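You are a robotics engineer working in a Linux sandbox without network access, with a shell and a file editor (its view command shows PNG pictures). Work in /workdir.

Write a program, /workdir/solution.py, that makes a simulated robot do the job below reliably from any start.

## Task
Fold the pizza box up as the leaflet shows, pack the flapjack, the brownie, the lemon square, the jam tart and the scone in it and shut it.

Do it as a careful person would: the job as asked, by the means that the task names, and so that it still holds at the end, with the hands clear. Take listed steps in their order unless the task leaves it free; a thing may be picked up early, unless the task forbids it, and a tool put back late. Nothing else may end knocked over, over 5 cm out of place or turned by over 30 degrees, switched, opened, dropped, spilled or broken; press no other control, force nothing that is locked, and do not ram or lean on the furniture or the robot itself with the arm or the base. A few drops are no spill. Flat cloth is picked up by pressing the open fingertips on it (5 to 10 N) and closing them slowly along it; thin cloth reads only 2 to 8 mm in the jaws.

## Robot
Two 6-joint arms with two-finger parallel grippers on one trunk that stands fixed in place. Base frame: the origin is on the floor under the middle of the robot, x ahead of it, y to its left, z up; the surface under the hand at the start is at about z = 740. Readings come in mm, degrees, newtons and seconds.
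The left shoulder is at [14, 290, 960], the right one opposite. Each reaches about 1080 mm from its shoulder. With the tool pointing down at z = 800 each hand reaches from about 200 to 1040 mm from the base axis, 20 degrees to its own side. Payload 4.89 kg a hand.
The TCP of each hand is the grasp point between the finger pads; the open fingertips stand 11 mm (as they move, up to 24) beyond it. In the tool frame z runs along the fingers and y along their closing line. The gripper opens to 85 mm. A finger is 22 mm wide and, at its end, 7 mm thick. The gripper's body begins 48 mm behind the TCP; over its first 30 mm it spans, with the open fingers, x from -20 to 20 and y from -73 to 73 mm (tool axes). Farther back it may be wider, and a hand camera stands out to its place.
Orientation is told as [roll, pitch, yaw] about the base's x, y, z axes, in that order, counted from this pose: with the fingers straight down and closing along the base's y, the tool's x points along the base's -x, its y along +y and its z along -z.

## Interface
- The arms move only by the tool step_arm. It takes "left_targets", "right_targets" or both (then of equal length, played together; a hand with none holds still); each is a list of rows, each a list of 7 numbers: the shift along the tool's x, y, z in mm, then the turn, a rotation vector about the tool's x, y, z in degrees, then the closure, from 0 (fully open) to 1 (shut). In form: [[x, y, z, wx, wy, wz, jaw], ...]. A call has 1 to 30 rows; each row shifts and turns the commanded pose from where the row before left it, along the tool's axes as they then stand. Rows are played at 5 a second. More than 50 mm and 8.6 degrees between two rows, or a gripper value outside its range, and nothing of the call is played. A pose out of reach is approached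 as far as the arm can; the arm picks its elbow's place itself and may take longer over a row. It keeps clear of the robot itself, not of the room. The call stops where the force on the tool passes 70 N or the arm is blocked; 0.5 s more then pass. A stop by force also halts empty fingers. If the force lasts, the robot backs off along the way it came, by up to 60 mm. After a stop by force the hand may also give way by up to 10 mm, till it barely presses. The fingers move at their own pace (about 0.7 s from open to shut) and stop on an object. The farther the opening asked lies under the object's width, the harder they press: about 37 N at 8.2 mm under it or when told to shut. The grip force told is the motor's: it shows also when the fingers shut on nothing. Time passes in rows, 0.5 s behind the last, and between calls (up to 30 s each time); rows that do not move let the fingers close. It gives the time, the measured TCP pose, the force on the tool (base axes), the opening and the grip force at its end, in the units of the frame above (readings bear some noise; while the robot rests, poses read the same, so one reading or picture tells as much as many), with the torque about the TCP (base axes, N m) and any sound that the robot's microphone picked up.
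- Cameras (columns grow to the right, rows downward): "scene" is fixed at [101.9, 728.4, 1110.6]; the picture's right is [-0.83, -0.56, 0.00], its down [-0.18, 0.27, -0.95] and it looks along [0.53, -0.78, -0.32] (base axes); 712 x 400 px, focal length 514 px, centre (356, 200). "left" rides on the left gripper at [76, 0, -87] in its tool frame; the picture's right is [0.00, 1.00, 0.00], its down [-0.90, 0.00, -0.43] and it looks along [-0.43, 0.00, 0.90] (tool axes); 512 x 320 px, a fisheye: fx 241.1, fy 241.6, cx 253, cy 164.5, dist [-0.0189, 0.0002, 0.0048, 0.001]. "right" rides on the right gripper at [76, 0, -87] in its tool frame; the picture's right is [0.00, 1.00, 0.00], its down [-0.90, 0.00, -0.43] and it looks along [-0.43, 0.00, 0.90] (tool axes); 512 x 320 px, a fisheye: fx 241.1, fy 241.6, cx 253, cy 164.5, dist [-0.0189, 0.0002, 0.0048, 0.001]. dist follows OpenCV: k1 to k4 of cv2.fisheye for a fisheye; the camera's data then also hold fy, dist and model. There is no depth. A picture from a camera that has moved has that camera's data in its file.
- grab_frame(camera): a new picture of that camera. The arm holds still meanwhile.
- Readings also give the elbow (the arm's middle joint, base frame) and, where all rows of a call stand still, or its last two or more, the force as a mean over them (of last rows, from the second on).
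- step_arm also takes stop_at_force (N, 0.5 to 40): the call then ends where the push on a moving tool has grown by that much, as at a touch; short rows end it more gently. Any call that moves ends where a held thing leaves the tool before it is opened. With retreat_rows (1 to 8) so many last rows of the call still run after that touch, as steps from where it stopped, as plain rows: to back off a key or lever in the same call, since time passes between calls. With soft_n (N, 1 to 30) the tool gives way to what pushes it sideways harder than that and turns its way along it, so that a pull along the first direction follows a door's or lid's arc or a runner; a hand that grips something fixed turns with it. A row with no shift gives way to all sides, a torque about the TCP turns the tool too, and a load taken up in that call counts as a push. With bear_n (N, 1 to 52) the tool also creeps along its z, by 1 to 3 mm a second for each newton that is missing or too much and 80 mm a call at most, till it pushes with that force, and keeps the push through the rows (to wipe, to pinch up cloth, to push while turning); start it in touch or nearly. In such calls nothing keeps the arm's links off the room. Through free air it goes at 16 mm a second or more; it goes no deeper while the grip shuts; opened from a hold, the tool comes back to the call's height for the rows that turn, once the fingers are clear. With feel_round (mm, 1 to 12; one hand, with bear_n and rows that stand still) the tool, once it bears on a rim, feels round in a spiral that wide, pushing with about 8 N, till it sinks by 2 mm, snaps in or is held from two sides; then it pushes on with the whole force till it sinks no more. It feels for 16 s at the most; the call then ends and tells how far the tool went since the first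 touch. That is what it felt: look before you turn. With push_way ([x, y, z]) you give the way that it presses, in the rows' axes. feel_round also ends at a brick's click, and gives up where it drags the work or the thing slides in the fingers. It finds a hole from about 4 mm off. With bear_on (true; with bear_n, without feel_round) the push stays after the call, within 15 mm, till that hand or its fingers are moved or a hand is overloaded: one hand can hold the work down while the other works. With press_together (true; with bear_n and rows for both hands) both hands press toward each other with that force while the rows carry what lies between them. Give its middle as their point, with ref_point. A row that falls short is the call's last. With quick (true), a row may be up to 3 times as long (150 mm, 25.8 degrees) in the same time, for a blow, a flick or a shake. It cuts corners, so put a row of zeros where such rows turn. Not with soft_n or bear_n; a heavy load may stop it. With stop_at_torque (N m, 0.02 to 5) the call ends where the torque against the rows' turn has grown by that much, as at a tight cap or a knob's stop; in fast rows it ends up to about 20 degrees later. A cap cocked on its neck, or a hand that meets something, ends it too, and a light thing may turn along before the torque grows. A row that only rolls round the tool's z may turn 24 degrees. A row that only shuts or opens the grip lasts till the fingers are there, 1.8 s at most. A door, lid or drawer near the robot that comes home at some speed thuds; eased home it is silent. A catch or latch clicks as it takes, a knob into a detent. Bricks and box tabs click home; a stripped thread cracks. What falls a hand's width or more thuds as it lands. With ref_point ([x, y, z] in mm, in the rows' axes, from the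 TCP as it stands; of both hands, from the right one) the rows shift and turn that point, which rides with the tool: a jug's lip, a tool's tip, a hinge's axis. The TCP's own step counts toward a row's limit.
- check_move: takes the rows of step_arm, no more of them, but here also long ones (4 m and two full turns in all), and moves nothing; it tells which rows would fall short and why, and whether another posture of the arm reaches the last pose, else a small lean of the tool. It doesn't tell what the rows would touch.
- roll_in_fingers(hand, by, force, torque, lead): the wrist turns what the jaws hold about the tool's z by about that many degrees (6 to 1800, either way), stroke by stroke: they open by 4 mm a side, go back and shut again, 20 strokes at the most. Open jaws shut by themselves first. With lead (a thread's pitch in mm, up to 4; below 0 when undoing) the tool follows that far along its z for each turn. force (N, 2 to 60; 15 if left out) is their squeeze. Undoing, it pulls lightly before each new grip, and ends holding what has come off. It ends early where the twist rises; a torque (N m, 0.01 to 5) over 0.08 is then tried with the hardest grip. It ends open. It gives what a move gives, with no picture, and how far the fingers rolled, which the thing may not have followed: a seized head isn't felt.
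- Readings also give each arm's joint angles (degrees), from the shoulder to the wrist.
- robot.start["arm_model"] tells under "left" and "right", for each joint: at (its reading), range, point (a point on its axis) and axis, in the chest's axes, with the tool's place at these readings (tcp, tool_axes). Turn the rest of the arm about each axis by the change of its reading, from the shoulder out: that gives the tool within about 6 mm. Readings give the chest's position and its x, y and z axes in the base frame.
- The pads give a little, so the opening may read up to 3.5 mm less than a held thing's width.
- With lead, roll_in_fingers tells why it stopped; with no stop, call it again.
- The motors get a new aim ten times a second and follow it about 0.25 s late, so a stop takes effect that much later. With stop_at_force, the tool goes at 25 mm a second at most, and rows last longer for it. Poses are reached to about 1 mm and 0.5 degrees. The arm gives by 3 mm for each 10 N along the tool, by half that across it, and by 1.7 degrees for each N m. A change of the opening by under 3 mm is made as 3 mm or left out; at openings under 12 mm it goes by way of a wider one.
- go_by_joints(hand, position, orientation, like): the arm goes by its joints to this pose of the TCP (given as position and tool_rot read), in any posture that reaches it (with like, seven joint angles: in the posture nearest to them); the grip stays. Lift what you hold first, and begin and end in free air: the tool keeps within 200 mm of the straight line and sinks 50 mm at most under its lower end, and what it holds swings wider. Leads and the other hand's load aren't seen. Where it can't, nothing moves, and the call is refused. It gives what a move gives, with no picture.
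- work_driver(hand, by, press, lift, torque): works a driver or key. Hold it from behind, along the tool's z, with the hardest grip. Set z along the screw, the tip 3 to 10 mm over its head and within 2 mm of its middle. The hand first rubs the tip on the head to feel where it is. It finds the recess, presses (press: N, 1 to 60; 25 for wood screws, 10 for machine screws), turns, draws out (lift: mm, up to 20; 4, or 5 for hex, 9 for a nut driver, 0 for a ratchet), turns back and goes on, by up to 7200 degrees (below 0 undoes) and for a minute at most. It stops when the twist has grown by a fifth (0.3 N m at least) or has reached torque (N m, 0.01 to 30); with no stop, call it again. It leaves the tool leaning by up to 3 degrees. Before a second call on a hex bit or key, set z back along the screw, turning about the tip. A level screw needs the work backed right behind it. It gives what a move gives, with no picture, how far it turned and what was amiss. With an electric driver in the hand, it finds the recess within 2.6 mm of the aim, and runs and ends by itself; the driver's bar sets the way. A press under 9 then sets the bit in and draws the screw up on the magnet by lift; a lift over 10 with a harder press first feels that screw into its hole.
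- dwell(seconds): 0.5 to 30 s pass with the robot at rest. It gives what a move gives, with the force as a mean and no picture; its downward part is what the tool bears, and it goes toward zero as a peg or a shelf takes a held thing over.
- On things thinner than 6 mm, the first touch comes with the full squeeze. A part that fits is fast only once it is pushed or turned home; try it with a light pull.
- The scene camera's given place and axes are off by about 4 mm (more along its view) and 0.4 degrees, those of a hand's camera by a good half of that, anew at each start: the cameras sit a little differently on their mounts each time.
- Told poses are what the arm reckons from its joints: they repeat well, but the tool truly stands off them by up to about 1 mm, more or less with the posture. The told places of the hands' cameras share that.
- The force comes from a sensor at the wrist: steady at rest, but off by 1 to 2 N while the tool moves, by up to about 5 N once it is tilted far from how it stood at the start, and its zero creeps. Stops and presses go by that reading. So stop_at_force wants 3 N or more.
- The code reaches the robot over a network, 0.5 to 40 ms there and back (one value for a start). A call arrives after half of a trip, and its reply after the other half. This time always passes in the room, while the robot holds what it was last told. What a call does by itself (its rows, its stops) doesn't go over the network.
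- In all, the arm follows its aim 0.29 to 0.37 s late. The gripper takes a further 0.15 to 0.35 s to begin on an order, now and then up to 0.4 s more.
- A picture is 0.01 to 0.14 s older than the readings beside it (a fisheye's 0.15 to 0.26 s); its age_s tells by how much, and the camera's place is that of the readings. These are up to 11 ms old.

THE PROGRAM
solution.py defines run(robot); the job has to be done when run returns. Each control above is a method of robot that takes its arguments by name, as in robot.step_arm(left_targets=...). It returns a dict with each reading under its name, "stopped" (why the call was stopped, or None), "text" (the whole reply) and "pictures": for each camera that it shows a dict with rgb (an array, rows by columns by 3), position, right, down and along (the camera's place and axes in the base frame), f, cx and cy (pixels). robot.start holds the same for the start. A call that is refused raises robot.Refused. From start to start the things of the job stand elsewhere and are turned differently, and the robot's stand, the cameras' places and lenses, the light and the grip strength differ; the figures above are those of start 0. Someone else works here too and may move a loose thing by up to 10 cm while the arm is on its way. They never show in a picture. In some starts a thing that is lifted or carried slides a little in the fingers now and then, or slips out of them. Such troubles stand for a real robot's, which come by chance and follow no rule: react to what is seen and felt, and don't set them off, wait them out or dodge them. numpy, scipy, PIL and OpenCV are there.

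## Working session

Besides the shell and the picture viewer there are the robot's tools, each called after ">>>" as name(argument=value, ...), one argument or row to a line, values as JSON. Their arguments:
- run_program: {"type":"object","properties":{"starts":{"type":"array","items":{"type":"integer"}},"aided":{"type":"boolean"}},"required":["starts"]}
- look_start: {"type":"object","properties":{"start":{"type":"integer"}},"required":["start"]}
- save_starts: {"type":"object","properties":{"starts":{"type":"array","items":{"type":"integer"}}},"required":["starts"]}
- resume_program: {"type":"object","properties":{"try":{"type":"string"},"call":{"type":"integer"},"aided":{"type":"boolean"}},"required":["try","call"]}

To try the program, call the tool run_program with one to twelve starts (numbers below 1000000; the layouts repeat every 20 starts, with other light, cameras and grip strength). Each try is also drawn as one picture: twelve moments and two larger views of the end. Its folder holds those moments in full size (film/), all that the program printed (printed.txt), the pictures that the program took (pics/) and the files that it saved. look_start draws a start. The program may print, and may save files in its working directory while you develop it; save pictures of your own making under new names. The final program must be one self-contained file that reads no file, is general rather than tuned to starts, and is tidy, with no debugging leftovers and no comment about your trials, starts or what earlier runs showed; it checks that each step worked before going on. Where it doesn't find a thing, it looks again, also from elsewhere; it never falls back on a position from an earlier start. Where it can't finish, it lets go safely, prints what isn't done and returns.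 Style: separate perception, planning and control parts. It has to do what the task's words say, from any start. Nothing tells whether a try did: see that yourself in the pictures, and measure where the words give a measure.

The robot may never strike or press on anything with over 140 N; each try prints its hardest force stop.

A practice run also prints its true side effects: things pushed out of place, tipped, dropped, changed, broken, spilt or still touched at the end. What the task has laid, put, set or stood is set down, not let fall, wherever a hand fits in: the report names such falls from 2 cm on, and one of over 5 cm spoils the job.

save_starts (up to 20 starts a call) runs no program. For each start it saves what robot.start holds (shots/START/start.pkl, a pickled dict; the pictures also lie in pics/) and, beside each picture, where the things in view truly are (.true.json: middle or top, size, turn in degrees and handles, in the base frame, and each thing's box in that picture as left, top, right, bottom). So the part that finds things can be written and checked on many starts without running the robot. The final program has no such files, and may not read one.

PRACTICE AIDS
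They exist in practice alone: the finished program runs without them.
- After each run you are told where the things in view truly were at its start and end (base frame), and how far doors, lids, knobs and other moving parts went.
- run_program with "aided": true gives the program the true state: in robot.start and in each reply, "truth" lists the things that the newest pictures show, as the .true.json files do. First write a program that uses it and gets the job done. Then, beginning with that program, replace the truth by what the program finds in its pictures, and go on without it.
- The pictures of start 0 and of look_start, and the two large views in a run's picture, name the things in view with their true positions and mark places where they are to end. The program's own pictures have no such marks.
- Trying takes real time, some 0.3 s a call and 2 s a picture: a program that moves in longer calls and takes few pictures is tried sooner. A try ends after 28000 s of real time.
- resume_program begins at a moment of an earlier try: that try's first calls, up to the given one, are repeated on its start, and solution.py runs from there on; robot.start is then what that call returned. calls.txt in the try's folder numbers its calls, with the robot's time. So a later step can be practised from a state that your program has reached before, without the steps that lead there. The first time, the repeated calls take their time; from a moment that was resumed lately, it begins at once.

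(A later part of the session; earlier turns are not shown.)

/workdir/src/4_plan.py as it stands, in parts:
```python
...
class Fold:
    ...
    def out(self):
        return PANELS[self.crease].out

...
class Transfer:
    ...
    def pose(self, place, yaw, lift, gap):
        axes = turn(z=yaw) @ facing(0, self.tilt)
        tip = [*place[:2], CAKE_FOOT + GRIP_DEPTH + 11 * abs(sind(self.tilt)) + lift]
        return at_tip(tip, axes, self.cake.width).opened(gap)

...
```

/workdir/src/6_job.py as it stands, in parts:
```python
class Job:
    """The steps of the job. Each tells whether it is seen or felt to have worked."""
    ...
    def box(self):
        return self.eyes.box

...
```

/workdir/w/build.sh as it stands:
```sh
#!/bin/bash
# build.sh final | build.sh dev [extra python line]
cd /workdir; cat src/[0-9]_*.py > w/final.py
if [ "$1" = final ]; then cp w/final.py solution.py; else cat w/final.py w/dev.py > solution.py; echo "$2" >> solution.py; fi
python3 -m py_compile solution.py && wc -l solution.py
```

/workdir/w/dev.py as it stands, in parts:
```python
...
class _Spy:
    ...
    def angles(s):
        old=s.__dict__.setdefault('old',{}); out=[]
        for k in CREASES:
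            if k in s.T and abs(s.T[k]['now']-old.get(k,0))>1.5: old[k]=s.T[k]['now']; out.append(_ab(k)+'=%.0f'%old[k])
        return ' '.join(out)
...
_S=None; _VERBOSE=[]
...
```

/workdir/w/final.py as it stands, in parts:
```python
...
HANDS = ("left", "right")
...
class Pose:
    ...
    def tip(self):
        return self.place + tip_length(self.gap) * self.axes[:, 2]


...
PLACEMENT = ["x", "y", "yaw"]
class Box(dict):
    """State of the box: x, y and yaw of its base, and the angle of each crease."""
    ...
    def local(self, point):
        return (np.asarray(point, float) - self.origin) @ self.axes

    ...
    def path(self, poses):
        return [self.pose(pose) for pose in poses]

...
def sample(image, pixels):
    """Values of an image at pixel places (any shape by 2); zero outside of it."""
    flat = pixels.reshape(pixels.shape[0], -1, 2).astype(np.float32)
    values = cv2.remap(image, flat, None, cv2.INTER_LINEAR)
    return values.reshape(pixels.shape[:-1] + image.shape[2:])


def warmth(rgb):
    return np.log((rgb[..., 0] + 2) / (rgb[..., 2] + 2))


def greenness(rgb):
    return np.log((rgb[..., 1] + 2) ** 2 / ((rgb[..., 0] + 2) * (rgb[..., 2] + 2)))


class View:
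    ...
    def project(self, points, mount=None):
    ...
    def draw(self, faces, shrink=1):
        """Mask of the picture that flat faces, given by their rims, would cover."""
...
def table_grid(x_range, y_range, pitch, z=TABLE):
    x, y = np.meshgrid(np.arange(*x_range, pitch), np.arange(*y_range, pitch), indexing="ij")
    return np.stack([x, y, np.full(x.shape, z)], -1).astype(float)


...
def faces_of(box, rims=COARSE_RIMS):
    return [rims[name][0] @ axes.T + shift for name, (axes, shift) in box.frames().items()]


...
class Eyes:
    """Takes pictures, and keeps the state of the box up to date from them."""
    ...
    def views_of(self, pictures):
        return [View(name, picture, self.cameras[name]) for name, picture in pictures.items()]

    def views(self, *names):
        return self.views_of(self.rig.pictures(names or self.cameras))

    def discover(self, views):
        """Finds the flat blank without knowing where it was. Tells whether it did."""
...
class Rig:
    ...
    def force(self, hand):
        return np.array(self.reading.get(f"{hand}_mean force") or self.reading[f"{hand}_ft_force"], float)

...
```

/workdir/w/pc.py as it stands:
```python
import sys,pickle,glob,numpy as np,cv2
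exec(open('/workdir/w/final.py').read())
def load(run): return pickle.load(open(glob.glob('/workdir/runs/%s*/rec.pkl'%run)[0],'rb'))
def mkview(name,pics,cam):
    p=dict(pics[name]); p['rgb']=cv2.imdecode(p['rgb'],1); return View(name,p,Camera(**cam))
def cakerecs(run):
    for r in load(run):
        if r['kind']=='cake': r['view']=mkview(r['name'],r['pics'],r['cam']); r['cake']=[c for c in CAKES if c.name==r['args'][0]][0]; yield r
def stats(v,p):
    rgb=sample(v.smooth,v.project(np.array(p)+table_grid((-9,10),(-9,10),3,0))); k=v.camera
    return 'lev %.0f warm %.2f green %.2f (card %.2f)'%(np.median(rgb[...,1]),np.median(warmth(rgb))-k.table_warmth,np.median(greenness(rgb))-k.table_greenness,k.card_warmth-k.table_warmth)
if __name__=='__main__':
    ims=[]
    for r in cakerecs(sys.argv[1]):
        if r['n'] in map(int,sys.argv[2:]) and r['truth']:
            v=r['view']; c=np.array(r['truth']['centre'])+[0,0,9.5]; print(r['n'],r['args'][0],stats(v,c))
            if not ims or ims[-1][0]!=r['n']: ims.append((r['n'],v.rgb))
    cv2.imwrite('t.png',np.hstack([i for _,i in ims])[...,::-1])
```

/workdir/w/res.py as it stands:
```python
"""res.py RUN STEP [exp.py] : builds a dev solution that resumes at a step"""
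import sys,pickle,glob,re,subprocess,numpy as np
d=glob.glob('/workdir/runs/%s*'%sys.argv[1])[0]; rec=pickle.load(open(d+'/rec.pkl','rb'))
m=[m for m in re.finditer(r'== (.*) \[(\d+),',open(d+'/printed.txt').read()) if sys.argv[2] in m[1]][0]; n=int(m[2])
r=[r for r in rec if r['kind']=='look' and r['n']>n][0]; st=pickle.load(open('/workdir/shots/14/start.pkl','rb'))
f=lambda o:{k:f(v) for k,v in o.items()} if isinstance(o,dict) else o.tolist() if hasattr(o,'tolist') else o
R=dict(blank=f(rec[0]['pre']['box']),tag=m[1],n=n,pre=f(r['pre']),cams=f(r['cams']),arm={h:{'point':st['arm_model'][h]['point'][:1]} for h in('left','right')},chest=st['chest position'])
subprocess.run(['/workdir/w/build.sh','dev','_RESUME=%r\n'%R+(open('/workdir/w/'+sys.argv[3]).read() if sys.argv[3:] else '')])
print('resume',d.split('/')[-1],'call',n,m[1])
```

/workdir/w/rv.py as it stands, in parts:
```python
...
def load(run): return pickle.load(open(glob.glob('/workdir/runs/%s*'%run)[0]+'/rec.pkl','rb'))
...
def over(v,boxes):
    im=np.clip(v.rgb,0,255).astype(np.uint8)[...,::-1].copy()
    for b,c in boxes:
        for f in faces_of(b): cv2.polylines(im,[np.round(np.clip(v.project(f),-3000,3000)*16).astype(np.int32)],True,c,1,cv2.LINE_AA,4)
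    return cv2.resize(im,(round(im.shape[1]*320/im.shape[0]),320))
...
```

View /workdir/w/t.png

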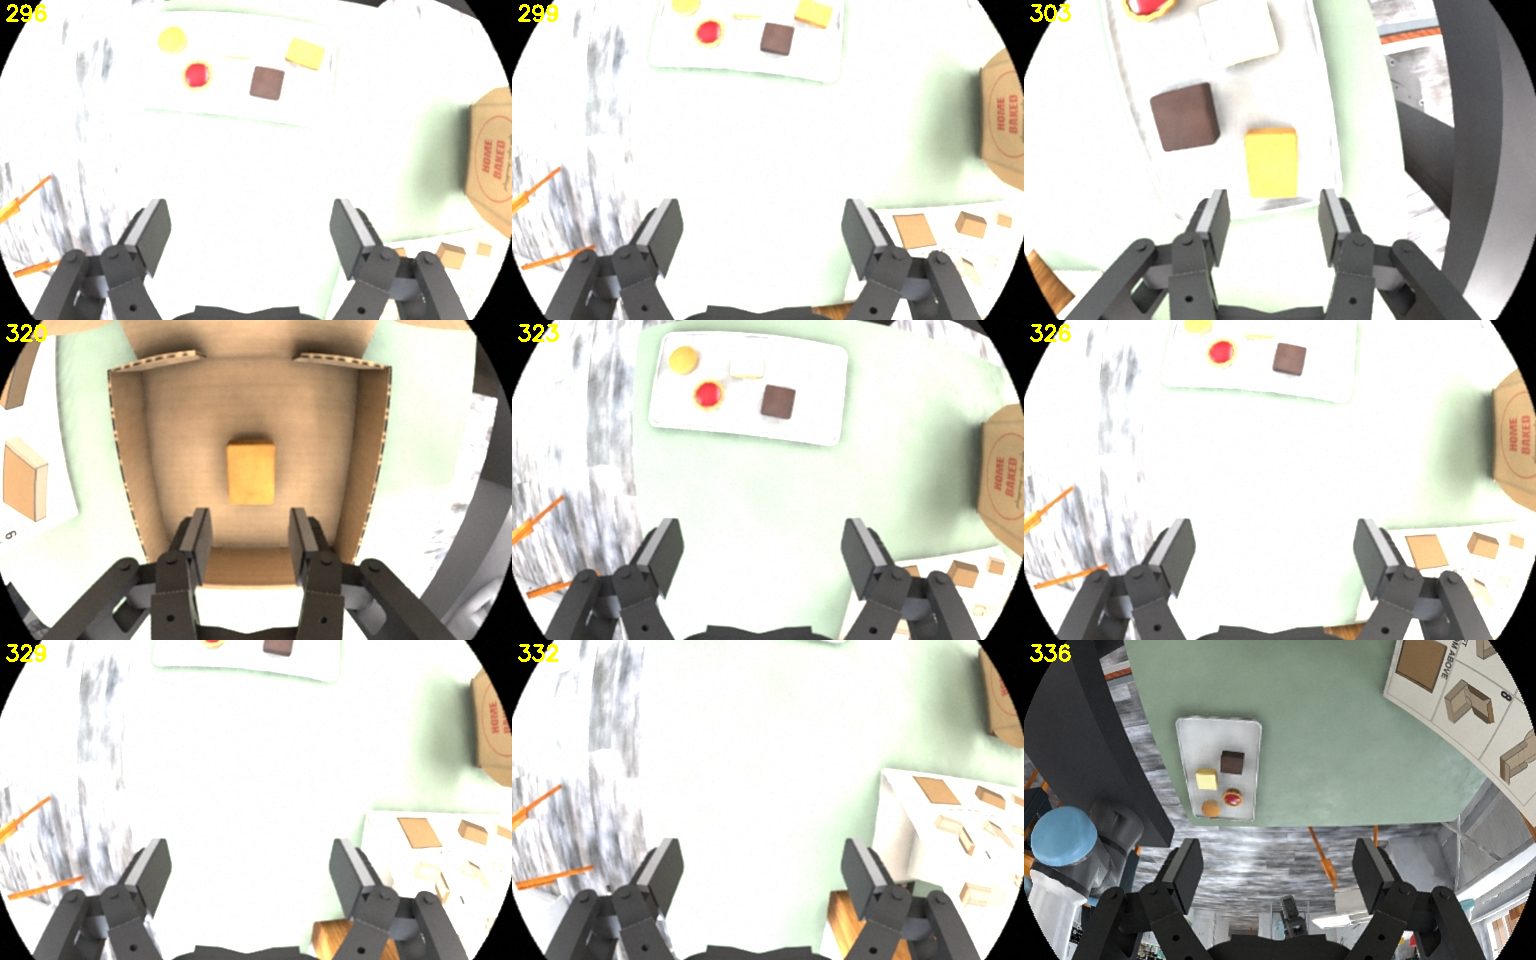

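```bash
cd /workdir/w; cat > t2.py <<'E'
from pc import *
import collections
runs=[d.split('/')[-2] for d in sorted(glob.glob('/workdir/runs/06[68]*/rec.pkl'))]
for run in runs:
    S=collections.defaultdict(list); cams={}
    for r in cakerecs(run):
        if not r['truth'] or r['args'][2]==14: continue
        v,k=r['view'],r['cake']; c=np.array(r['truth']['centre'],float)+[0,0,k.height/2]; q=v.project(c)
        if not(40<q[0]<470 and 20<q[1]<185) or np.abs(c-r['args'][1])[:2].max()>r['args'][2]: continue
        rgb=sample(v.smooth,v.project(c+table_grid((-9,10),(-9,10),3,0))); cams[r['name']]=v.camera
        S[r['name'],k.name[:3]].append([np.median(rgb[...,1]),100*np.median(warmth(rgb)),100*np.median(greenness(rgb))])
    for h,c in cams.items():
        print(run[-3:],h[0],'T%.0f/%.0f C%.0f'%(100*c.table_warmth,100*c.table_greenness,100*c.card_warmth),*['%s L%d-%d w%d-%d g%d..%d'%(n,*np.array([np.min(v,0),np.max(v,0)]).T.ravel()) for (hh,n),v in S.items() if hh==h],sep=' | ')
E
python3 t2.py
```

```text
101 | r | T1/24 C43 | fla L135-182 w84-96 g33..36 | bro L50-78 w21-34 g-14..-13 | lem L206-254 w3-38 g3..30 | jam L25-39 w123-129 g-177..-151 | sco L97-176 w88-105 g23..27
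101 | l | T5/27 C46 | fla L114-114 w101-101 g40..40 | lem L202-202 w36-36 g30..30 | sco L96-96 w106-106 g28..28
114 | r | T2/27 C46 | fla L94-170 w86-109 g36..40 | bro L27-73 w24-46 g-16..-10 | lem L126-252 w24-46 g24..33 | jam L15-36 w120-145 g-174..-155 | sco L58-146 w91-120 g28..31
114 | l | T5/28 C48 | fla L88-88 w110-110 g39..39 | lem L151-151 w42-42 g32..32 | sco L80-80 w112-112 g27..27
118 | r | T1/24 C44 | lem L188-242 w28-32 g23..26 | jam L22-48 w102-124 g-149..-132 | sco L91-149 w95-107 g24..28 | fla L126-140 w91-99 g33..36 | bro L49-62 w24-28 g-16..-15
118 | l | T6/20 C47 | fla L100-100 w105-105 g33..33 | lem L178-178 w32-32 g18..18 | sco L84-84 w113-113 g23..23
100 | r | T7/24 C50 | fla L101-167 w94-111 g36..37 | bro L36-68 w31-42 g-16..-15 | lem L155-253 w26-45 g24..29 | jam L18-37 w124-143 g-166..-152 | sco L82-139 w103-117 g27..30
100 | l | T8/25 C50 | fla L101-101 w113-113 g37..37 | lem L181-181 w43-43 g27..27 | sco L92-92 w118-118 g29..29
103 | r | T1/30 C45 | sco L76-161 w88-115 g29..35 | fla L97-141 w91-104 g39..40 | bro L26-69 w17-43 g-8..-7 | lem L121-254 w27-44 g29..37 | jam L18-44 w110-140 g-155..-143
103 | l | T-0/28 C43 | fla L79-79 w105-105 g38..38 | lem L139-139 w38-38 g33..33 | sco L80-80 w110-110 g30..30
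104 | r | T4/27 C45 | bro L39-57 w32-38 g-15..-12 | jam L23-38 w105-132 g-157..-129 | fla L103-145 w97-106 g36..40 | lem L148-221 w37-38 g29..31 | sco L93-126 w106-109 g27..30
104 | l | T9/25 C51 | fla L95-95 w114-114 g38..38 | lem L156-156 w43-43 g28..28 | sco L80-80 w122-122 g31..31
109 | r | T8/27 C51 | fla L106-126 w103-109 g38..40 | bro L36-54 w35-44 g-13..-11 | lem L138-220 w37-50 g30..33 | jam L20-38 w117-137 g-147..-138 | sco L80-129 w107-120 g31..32
109 | l | T13/22 C54 | fla L117-117 w115-115 g37..37 | lem L176-176 w47-47 g27..27 | sco L99-99 w122-122 g28..28
110 | r | T2/2 C26 | fla L209-254 w41-82 g40..53 | bro L108-146 w26-29 g-15..-14 | jam L77-99 w79-103 g-130..-105 | sco L243-254 w45-67 g45..60
110 | l | T2/21 C44 | bro L58-72 w26-28 g-15..-13 | lem L220-254 w24-30 g24..27
117 | r | T12/26 C54 | fla L107-180 w100-119 g40..43 | bro L37-77 w39-53 g-12..-10 | lem L178-254 w15-50 g15..31 | jam L25-52 w119-138 g-144..-132 | sco L85-172 w106-124 g30..37
117 | l | T16/25 C57 | fla L106-172 w104-122 g40..44 | bro L71-71 w44-44 g-9..-9 | lem L194-254 w22-49 g22..28 | jam L63-63 w105-105 g-89..-89 | sco L100-100 w128-128 g31..31
```

View /workdir/runs/068_start103/film.png

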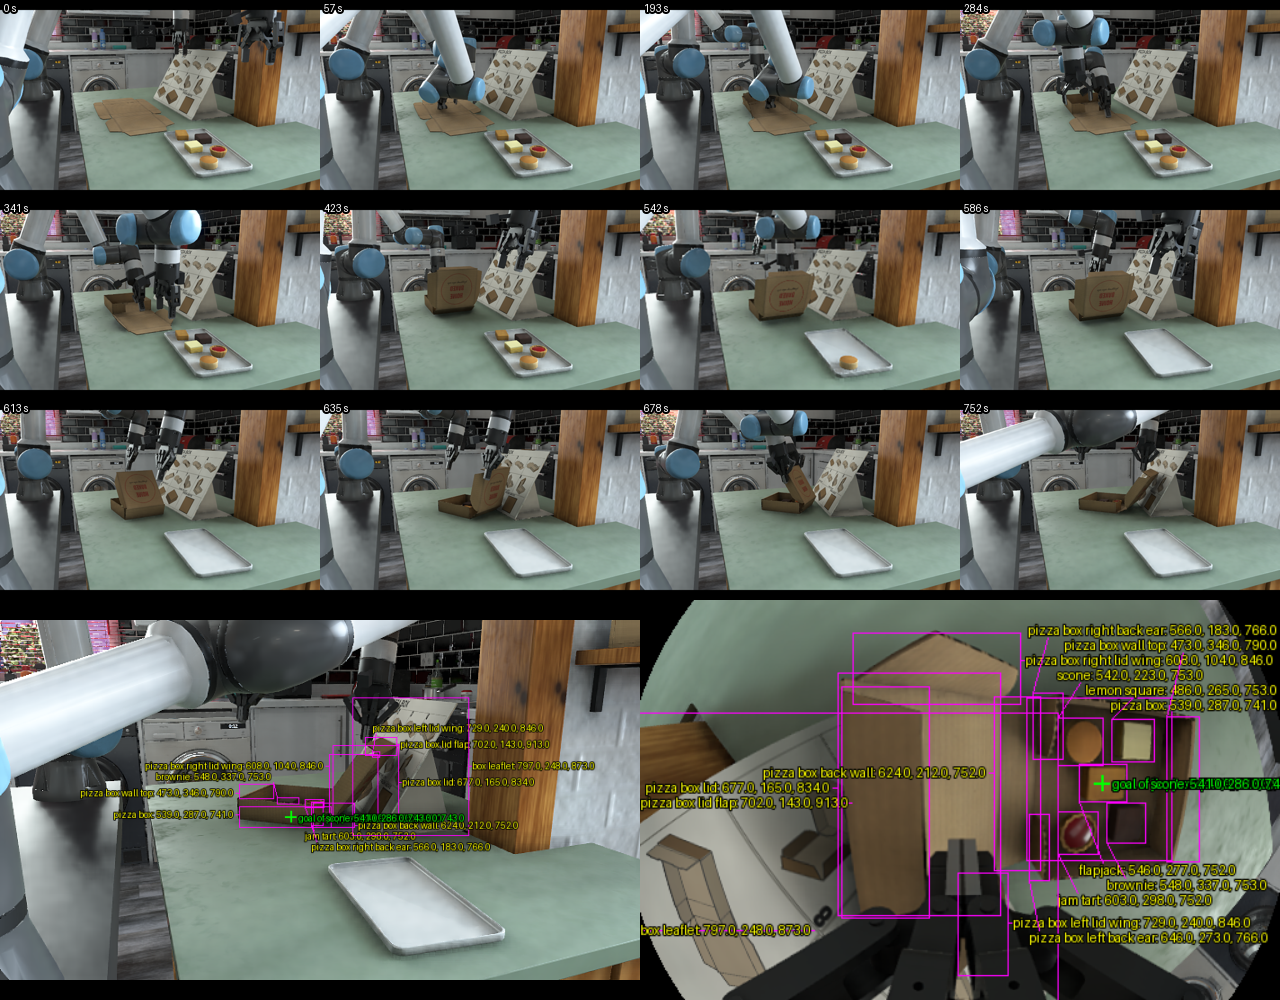

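```bash
cd /workdir/w; cat > x.py <<'E'
_STOP='push the box'; _ONCE=True
_lp=lid_push
_go=Job.go
def _dgo(self,hand,*p,**k):
    if hand=='right' and len(p)>15 and p[0].gap==0 and p[0].tip[1]<-330:
        for i in range(0,len(p),3):
            _go(self,hand,*p[i:i+3]); self.eyes.views('scene','right'); t=_S.box(); b=_S.T['pizza box']
            print('  ',_S.n,*['%s %s F%s'%(h[0],t.local(self.rig.pose(h).tip).round(),self.rig.force(h).round()) for h in HANDS],b['centre'],b.get('tilt'),_S.angles())
        return False
    return _go(self,hand,*p,**k)
Job.go=_dgo
E
python3 res.py 068_start103 "raise the" x.py
```

```text
1668 solution.py
resume 068_start103 call 294 raise the back wall and the lid
```

>>> resume_program(
  try="068_start103",
  call=294,
  aided=true,
)

```text
start 103: the program ran to its end; ended at 431 s after 52 calls; force stops 0; side effects: none; picture: runs/069_start103/film.png
truly, at the start (base frame, mm): pizza box middle [445.0, 300.0, 741.0], turned 180.0 degrees; flapjack middle [529.0, -133.0, 753.0], turned -15.0 degrees; pizza box inside top [445.0, 298.0, 743.0], turned 180.0 degrees; brownie middle [576.0, -186.0, 754.0], turned -9.0 degrees; lemon square middle [520.0, -228.0, 754.0], turned -3.0 degrees; jam tart middle [567.0, -281.0, 753.0], turned 3.0 degrees; scone middle [510.0, -324.0, 754.0], turned 9.0 degrees; box leaflet middle [732.0, 226.0, 873.0], turned -88.0 degrees; cake tray middle [545.0, -231.0, 746.0], turned 175.0 degrees; pizza box left side middle [556.0, 300.0, 741.0], turned to 0.0 degrees (shut 90.0, open 0.0); pizza box left back ear middle [555.0, 184.0, 741.0], turned to 0.0 degrees (shut 90.0, open 0.0); pizza box left front ear middle [556.0, 417.0, 741.0], turned to -0.0 degrees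 (shut 90.0, open 0.0); pizza box left lid wing middle [546.0, 70.0, 741.0], turned to 0.0 degrees (shut 90.0, open 0.0); pizza box back wall middle [445.0, 184.0, 741.0], turned to -0.0 degrees (shut 90.0, open 0.0); pizza box front wall middle [445.0, 415.0, 741.0], turned to -0.0 degrees (shut 90.0, open 0.0); pizza box wall top middle [445.0, 443.0, 741.0], turned to -0.0 degrees (shut 90.0, open 0.0)
truly, at the end (base frame, mm): pizza box middle [456.0, 307.0, 741.0], turned -177.0 degrees; flapjack middle [529.0, -133.0, 753.0], turned -15.0 degrees; pizza box inside top [456.0, 305.0, 743.0], turned -177.0 degrees; brownie middle [576.0, -186.0, 754.0], turned -9.0 degrees; lemon square middle [520.0, -228.0, 754.0], turned -3.0 degrees; jam tart middle [567.0, -281.0, 753.0], turned 3.0 degrees; scone middle [510.0, -324.0, 754.0], turned 9.0 degrees; pizza box wall top middle [452.0, 395.0, 790.0], turned to 78.5 degrees (shut 90.0, open 0.0); pizza box front wall middle [452.0, 399.0, 766.0], turned to 89.5 degrees (shut 90.0, open 0.0); pizza box inner wall middle [452.0, 391.0, 767.0], turned to 100.5 degrees (shut 90.0, open 0.0); pizza box left front ear middle [510.0, 398.0, 766.0], turned to 89.6 degrees (shut 90.0, open 0.0); pizza box right front ear middle [394.0, 393.0, 766.0], turned to 89.6 degrees (shut 90.0, open 0.0); cake tray middle [545.0, -231.0, 746.0], turned 175.0 degrees; pizza box lid flap middle [469.0, 20.0, 832.0], turned to 96.9 degrees (shut 90.0, open 0.0); pizza box left side middle [543.0, 311.0, 766.0], turned to 88.7 degrees (shut 90.0, open 0.0); pizza box right side middle [369.0, 303.0, 766.0], turned to 88.7 degrees (shut 90.0, open 0.0)
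truly, parts that move: pizza box left side turns from 90 (shut) to 0 (open) degrees: 0 at the start, 0 to 144.8 on the way, 88.7 at the end; pizza box left back ear turns from 90 (shut) to 0 (open) degrees: 0 at the start, -24.4 to 162.4 on the way, 86.3 at the end; pizza box left front ear turns from 90 (shut) to 0 (open) degrees: -0 at the start, -24.4 to 158 on the way, 89.6 at the end; pizza box left lid wing turns from 90 (shut) to 0 (open) degrees: 0 at the start, 0 to 95.8 on the way, 48 at the end; pizza box back wall turns from 90 (shut) to 0 (open) degrees: -0 at the start, -0.9 to 2.7 on the way, 2.7 at the end; pizza box front wall turns from 90 (shut) to 0 (open) degrees: -0 at the start, -0 to 90.5 on the way, 89.5 at the end; pizza box wall top turns from 90 (shut) to 0 (open) degrees: -0 at the start, -0.7 to 80.3 on the way, 78.5 at the end; pizza box lid turns from 90 (shut) to 0 (open) degrees: 0 at the start, -0.3 to 67.1 on the way, 21.1 at the end
== raise the back wall and the lid [295, 374s]
   CHECK every row is in reach
  L 310  BW 4/-0 L 13/19 
   314 l [ 2. 86. 53.] F[-2. -2. 30.] r [  -2. -291.   26.] F[ 0. -1. -0.] [455.0, 307.0, 743.0] 1 FW=90 WT=78 IW=100 L=19 F=97 FS=89 FFE=90 FBE=86 FWg=48 NS=89 NFE=90 NBE=87 NWg=47
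   318 l [ 1. 86. 53.] F[-3.  1. 30.] r [  -3. -265.  102.] F[ 0. -1. -1.] [456.0, 307.0, 744.0] 2 L=32
   322 l [ 1. 87. 53.] F[-3.  4. 29.] r [  -2. -208.  166.] F[ 0. -2. -1.] [456.0, 307.0, 748.0] 4 L=46
   326 l [ 1. 87. 53.] F[-3.  3. 29.] r [  -1. -132.  200.] F[ 0. -2. -0.] [456.0, 307.0, 747.0] 3 L=67
   330 l [ 1. 85. 53.] F[-2. -2. 30.] r [ -0. -58. 199.] F[ 1. -1. -0.] [456.0, 307.0, 742.0] 1 BW=3
   334 l [ 1. 86. 53.] F[-2. -2. 30.] r [ -0.   8. 167.] F[ 1. -1.  0.] [456.0, 307.0, 742.0] 1 
   338 l [ 1. 85. 53.] F[-2. -2. 30.] r [ -0.  34. 139.] F[ 1. -1.  0.] [456.0, 307.0, 742.0] 0 
  L 346  BW 3/3 L 21/21 FWg 49/48 NWg 48/47 
END 346 431s X=456 Y=307 Y=3 FW=90 WT=78 IW=100 BW=3 L=21 F=97 FS=89 FFE=90 FBE=86 FWg=48 NS=89 NFE=90 NBE=87 NWg=47
  cakes [  50. -443.   13.] [  94. -499.   14.] [  36. -538.   14.] [  80. -593.   13.] [  21. -633.   14.]
  pose err mean [-0.1  2.2 -0.2] sd [0.4 0.1 0.3]
```

```bash
cd /workdir/w; cat > t3.py <<'E'
from rv import *
import os
for d in sorted(glob.glob('/workdir/runs/06[68]*/rec.pkl')):
    rec=[r for r in pickle.load(open(d,'rb')) if r['kind']=='look']; r=rec[0]; t=r['truth']; b=r['pre']['box']
    print(d.split('/')[-2][-3:],'first err %.1f %.1f %.1f'%tuple(b[k]-t[k] for k in PLACEMENT),'| tuck xy yaw:',*['%.0f,%.0f,%.0f'%(r['truth']['x'],r['truth']['y'],r['truth']['yaw']) for r in rec if 'tuck' in r['tag']][:8], '| ears',*[round([r for r in rec if 'raise' in r['tag']][0]['truth'][k]) for k in('far back ear','near back ear')])
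E
python3 t3.py; ls ../runs/068_start103/pics | head -30 | tr '\n' ' '; python3 rv.py 068_start103 470 478 488 495
```

```text
101 first err 0.3 -1.0 0.1 | tuck xy yaw: 462,255,3 462,255,3 463,256,3 462,255,3 | ears 87 86
114 first err 0.7 1.1 -0.1 | tuck xy yaw: 457,204,2 457,204,2 457,205,3 455,205,3 | ears 87 87
118 first err -1.0 -0.9 -0.1 | tuck xy yaw: 561,257,3 561,257,3 562,259,1 560,254,-3 | ears 85 88
100 first err 0.5 1.3 0.1 | tuck xy yaw: 610,206,2 610,206,2 610,205,2 610,206,2 | ears 87 86
103 first err -0.3 1.2 -0.1 | tuck xy yaw: 461,209,3 461,209,3 460,221,3 477,223,7 477,223,7 477,223,7 475,230,7 526,221,31 | ears 86 87
104 first err 0.2 1.1 0.0 | tuck xy yaw: 407,153,2 407,153,2 407,153,2 406,154,2 | ears 88 86
109 first err 1.1 0.6 0.1 | tuck xy yaw: 409,207,3 409,207,3 410,210,3 410,211,3 | ears 89 85
110 first err -0.5 0.7 -0.1 | tuck xy yaw: | ears 86 89
117 first err 0.4 0.0 0.1 | tuck xy yaw: 609,256,2 609,256,2 611,257,2 611,257,1 | ears 87 85
000_left.json 000_left.png 000_right.json 000_right.png 000_scene.json 000_scene.png 002_scene.json 002_scene.png 003_left.json 003_left.png 004_right.json 004_right.png 007_scene.json 007_scene.png 008_left.json 008_left.png 009_right.json 009_right.png 012_scene.json 012_scene.png 013_left.json 013_left.png 014_right.json 014_right.png 018_scene.json 018_scene.png 019_left.json 019_left.png 020_right.json 020_right.png 470 {'back wall': np.float64(60.0), 'lid': np.float64(61.4), 'far wing': np.float64(30.0), 'near wing': np.float64(96.7)}
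478 {'back wall': np.float64(63.3), 'lid': np.float64(67.4), 'far wing': np.float64(0.0), 'near wing': np.float64(82.4)}
488 {'back wall': np.float64(68.3), 'lid': np.float64(61.2), 'far wing': np.float64(0.0), 'near wing': np.float64(83.0)}
495 {'back wall': np.float64(70.8), 'lid': np.float64(59.2), 'far wing': np.float64(80.0), 'near wing': np.float64(94.0)}
```

View /workdir/w/t.png

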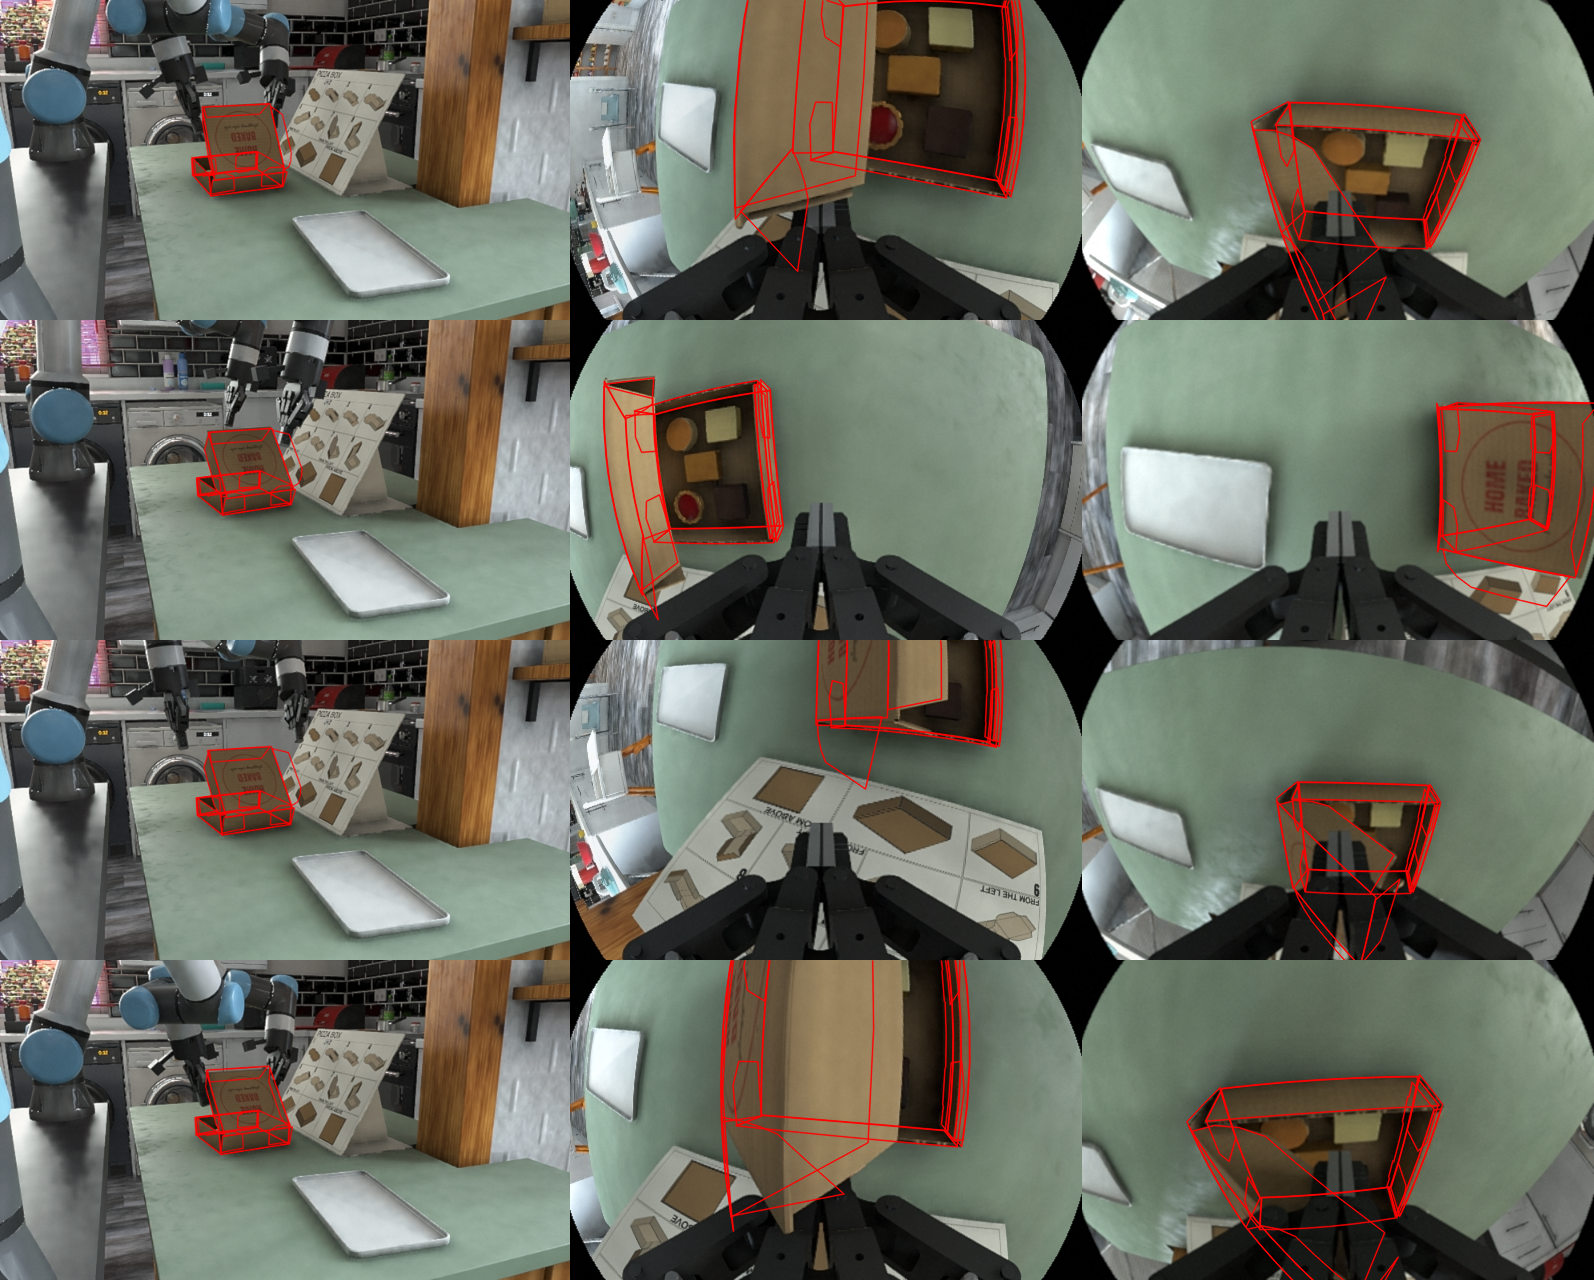

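```bash
cd /workdir/w; ls ../shots | tr '\n' ' '; cat ../runs/068_start103/pics/018_scene.json | cut -c1-300; cat > t4.py <<'E'
from rv import *
import json,os
def pics(d):
    fs=sorted(glob.glob(d+'/pics/*.png')); out=[]
    for f in fs:
        p=json.load(open(f[:-4]+'.json')); p['rgb']=cv2.imread(f)[...,::-1]; out.append((os.path.basename(f)[4:-4],p))
    return out
for run in sys.argv[1:]:
    P=pics(glob.glob('/workdir/runs/'+run+'*')[0]); e=Eyes(None)
    for i in (3,12):
        ok=e.discover(e.views_of(dict(P[i:i+3]))); print(run,i,ok,ok and [round(e.box[k],1) for k in PLACEMENT],{k:(round(c.table_warmth,2),round(c.card_warmth,2)) for k,c in e.cameras.items()})
    ims=[over(v,[(e.box,(0,0,255))] if e.box else []) for i in (3,12) for v in e.views_of(dict(P[i:i+3]))]
cv2.imwrite('t.png',np.vstack([np.hstack(ims[:3]),np.hstack(ims[3:])]))
E
python3 t4.py 068_start104 068_start103
```

```text
0 1 10 11 12 13 14 15 16 17 18 19 2 3 4 5 6 7 8 9 {"position": [205.3, -798.0, 1045.5], "right": [0.9361, -0.3517, 0.0], "down": [-0.079, -0.2104, -0.9744], "along": [0.3427, 0.9122, -0.2247], "f": 549.5, "cx": 356.0, "cy": 200.0, "age_s": 0.046}
068_start104 3 True [np.float64(393.2), np.float64(152.4), np.float64(-0.3)] {'scene': (np.float32(0.06), np.float32(0.48)), 'left': (np.float32(0.11), np.float32(0.51)), 'right': (np.float32(0.03), np.float32(0.45))}
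068_start104 12 True [np.float64(399.6), np.float64(143.3), np.float64(-0.0)] {'scene': (np.float32(0.06), np.float32(0.48)), 'left': (np.float32(0.09), np.float32(0.51)), 'right': (np.float32(0.04), np.float32(0.45))}
068_start103 3 True [np.float64(439.8), np.float64(324.0), np.float64(0.4)] {'scene': (np.float32(0.02), np.float32(0.46)), 'left': (np.float32(0.01), np.float32(0.43)), 'right': (np.float32(0.03), np.float32(0.46))}
068_start103 12 True [np.float64(444.9), np.float64(301.4), np.float64(0.4)] {'scene': (np.float32(0.03), np.float32(0.45)), 'left': (np.float32(0.01), np.float32(0.43)), 'right': (np.float32(0.0), np.float32(0.44))}
```

```bash
cd /workdir/w; cat > t5.py <<'E'
from rv import *
import collections
S=collections.defaultdict(list); G=[]
for d in sorted(glob.glob('/workdir/runs/06[68]*/rec.pkl')):
    rec=[r for r in pickle.load(open(d,'rb')) if r['kind']=='look']; e0=[rec[0]['pre']['box'][k]-rec[0]['truth'][k] for k in 'xy']
    for a,b in zip(rec,rec[1:]):
        S[a['tag'][:22]].append([b['pre']['box'][k]-a['truth'][k]-e for k,e in zip('xy',e0)])
    for v in views(rec[0])[1:]:
        m=cv2.erode(v.draw(faces_of(Box(rec[0]['truth']))),np.ones((9,9)))>0; m&=v.smooth[...,1]>45; m[200:]=False
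        if m.sum()>100: G.append(round(100*float(np.median(greenness(v.smooth[m]))-v.camera.table_greenness)))
for k,v in S.items(): print(k,np.median(v,0).round(1),end=' | ')
print('\ncard green rel',G)
E
python3 t5.py
```

```text
fold the far side up [0.3 0.4] | fold the near side up [-0.4  0.5] | turn the far front ear [-0.3  0.7] | turn the near front ea [-1.1  0.3] | crease the inner wall [0.3 0.4] | lift the front wall [0.4 1.5] | roll the front wall ov [0.4 1.4] | turn the far back ear  [-0.3  1.4] | turn the near back ear [-0.7  1.9] | crease the near wing [-0.8  0.8] | crease the far wing [-0.9  1.1] | crease the flap [-0.3  1.1] | raise the back wall an [-0.1  1.1] | push the box to where  [  2.6 -48.6] | see that all cakes lie [-0.6  1.6] | tuck the wings in [-0.8  1.8] | pack the flapjack [-0.6  1.8] | pack the brownie [-0.8  2.2] | pack the lemon square [-0.7  2.3] | pack the jam tart [-0.5  2.5] | pack the scone [-0.9  2.4] | 
card green rel [-11, -11, -17, -17, -13, -16, -12, -14, -15, -16, -13, -15, -13, -17, -12, 16, -12, -13]
```

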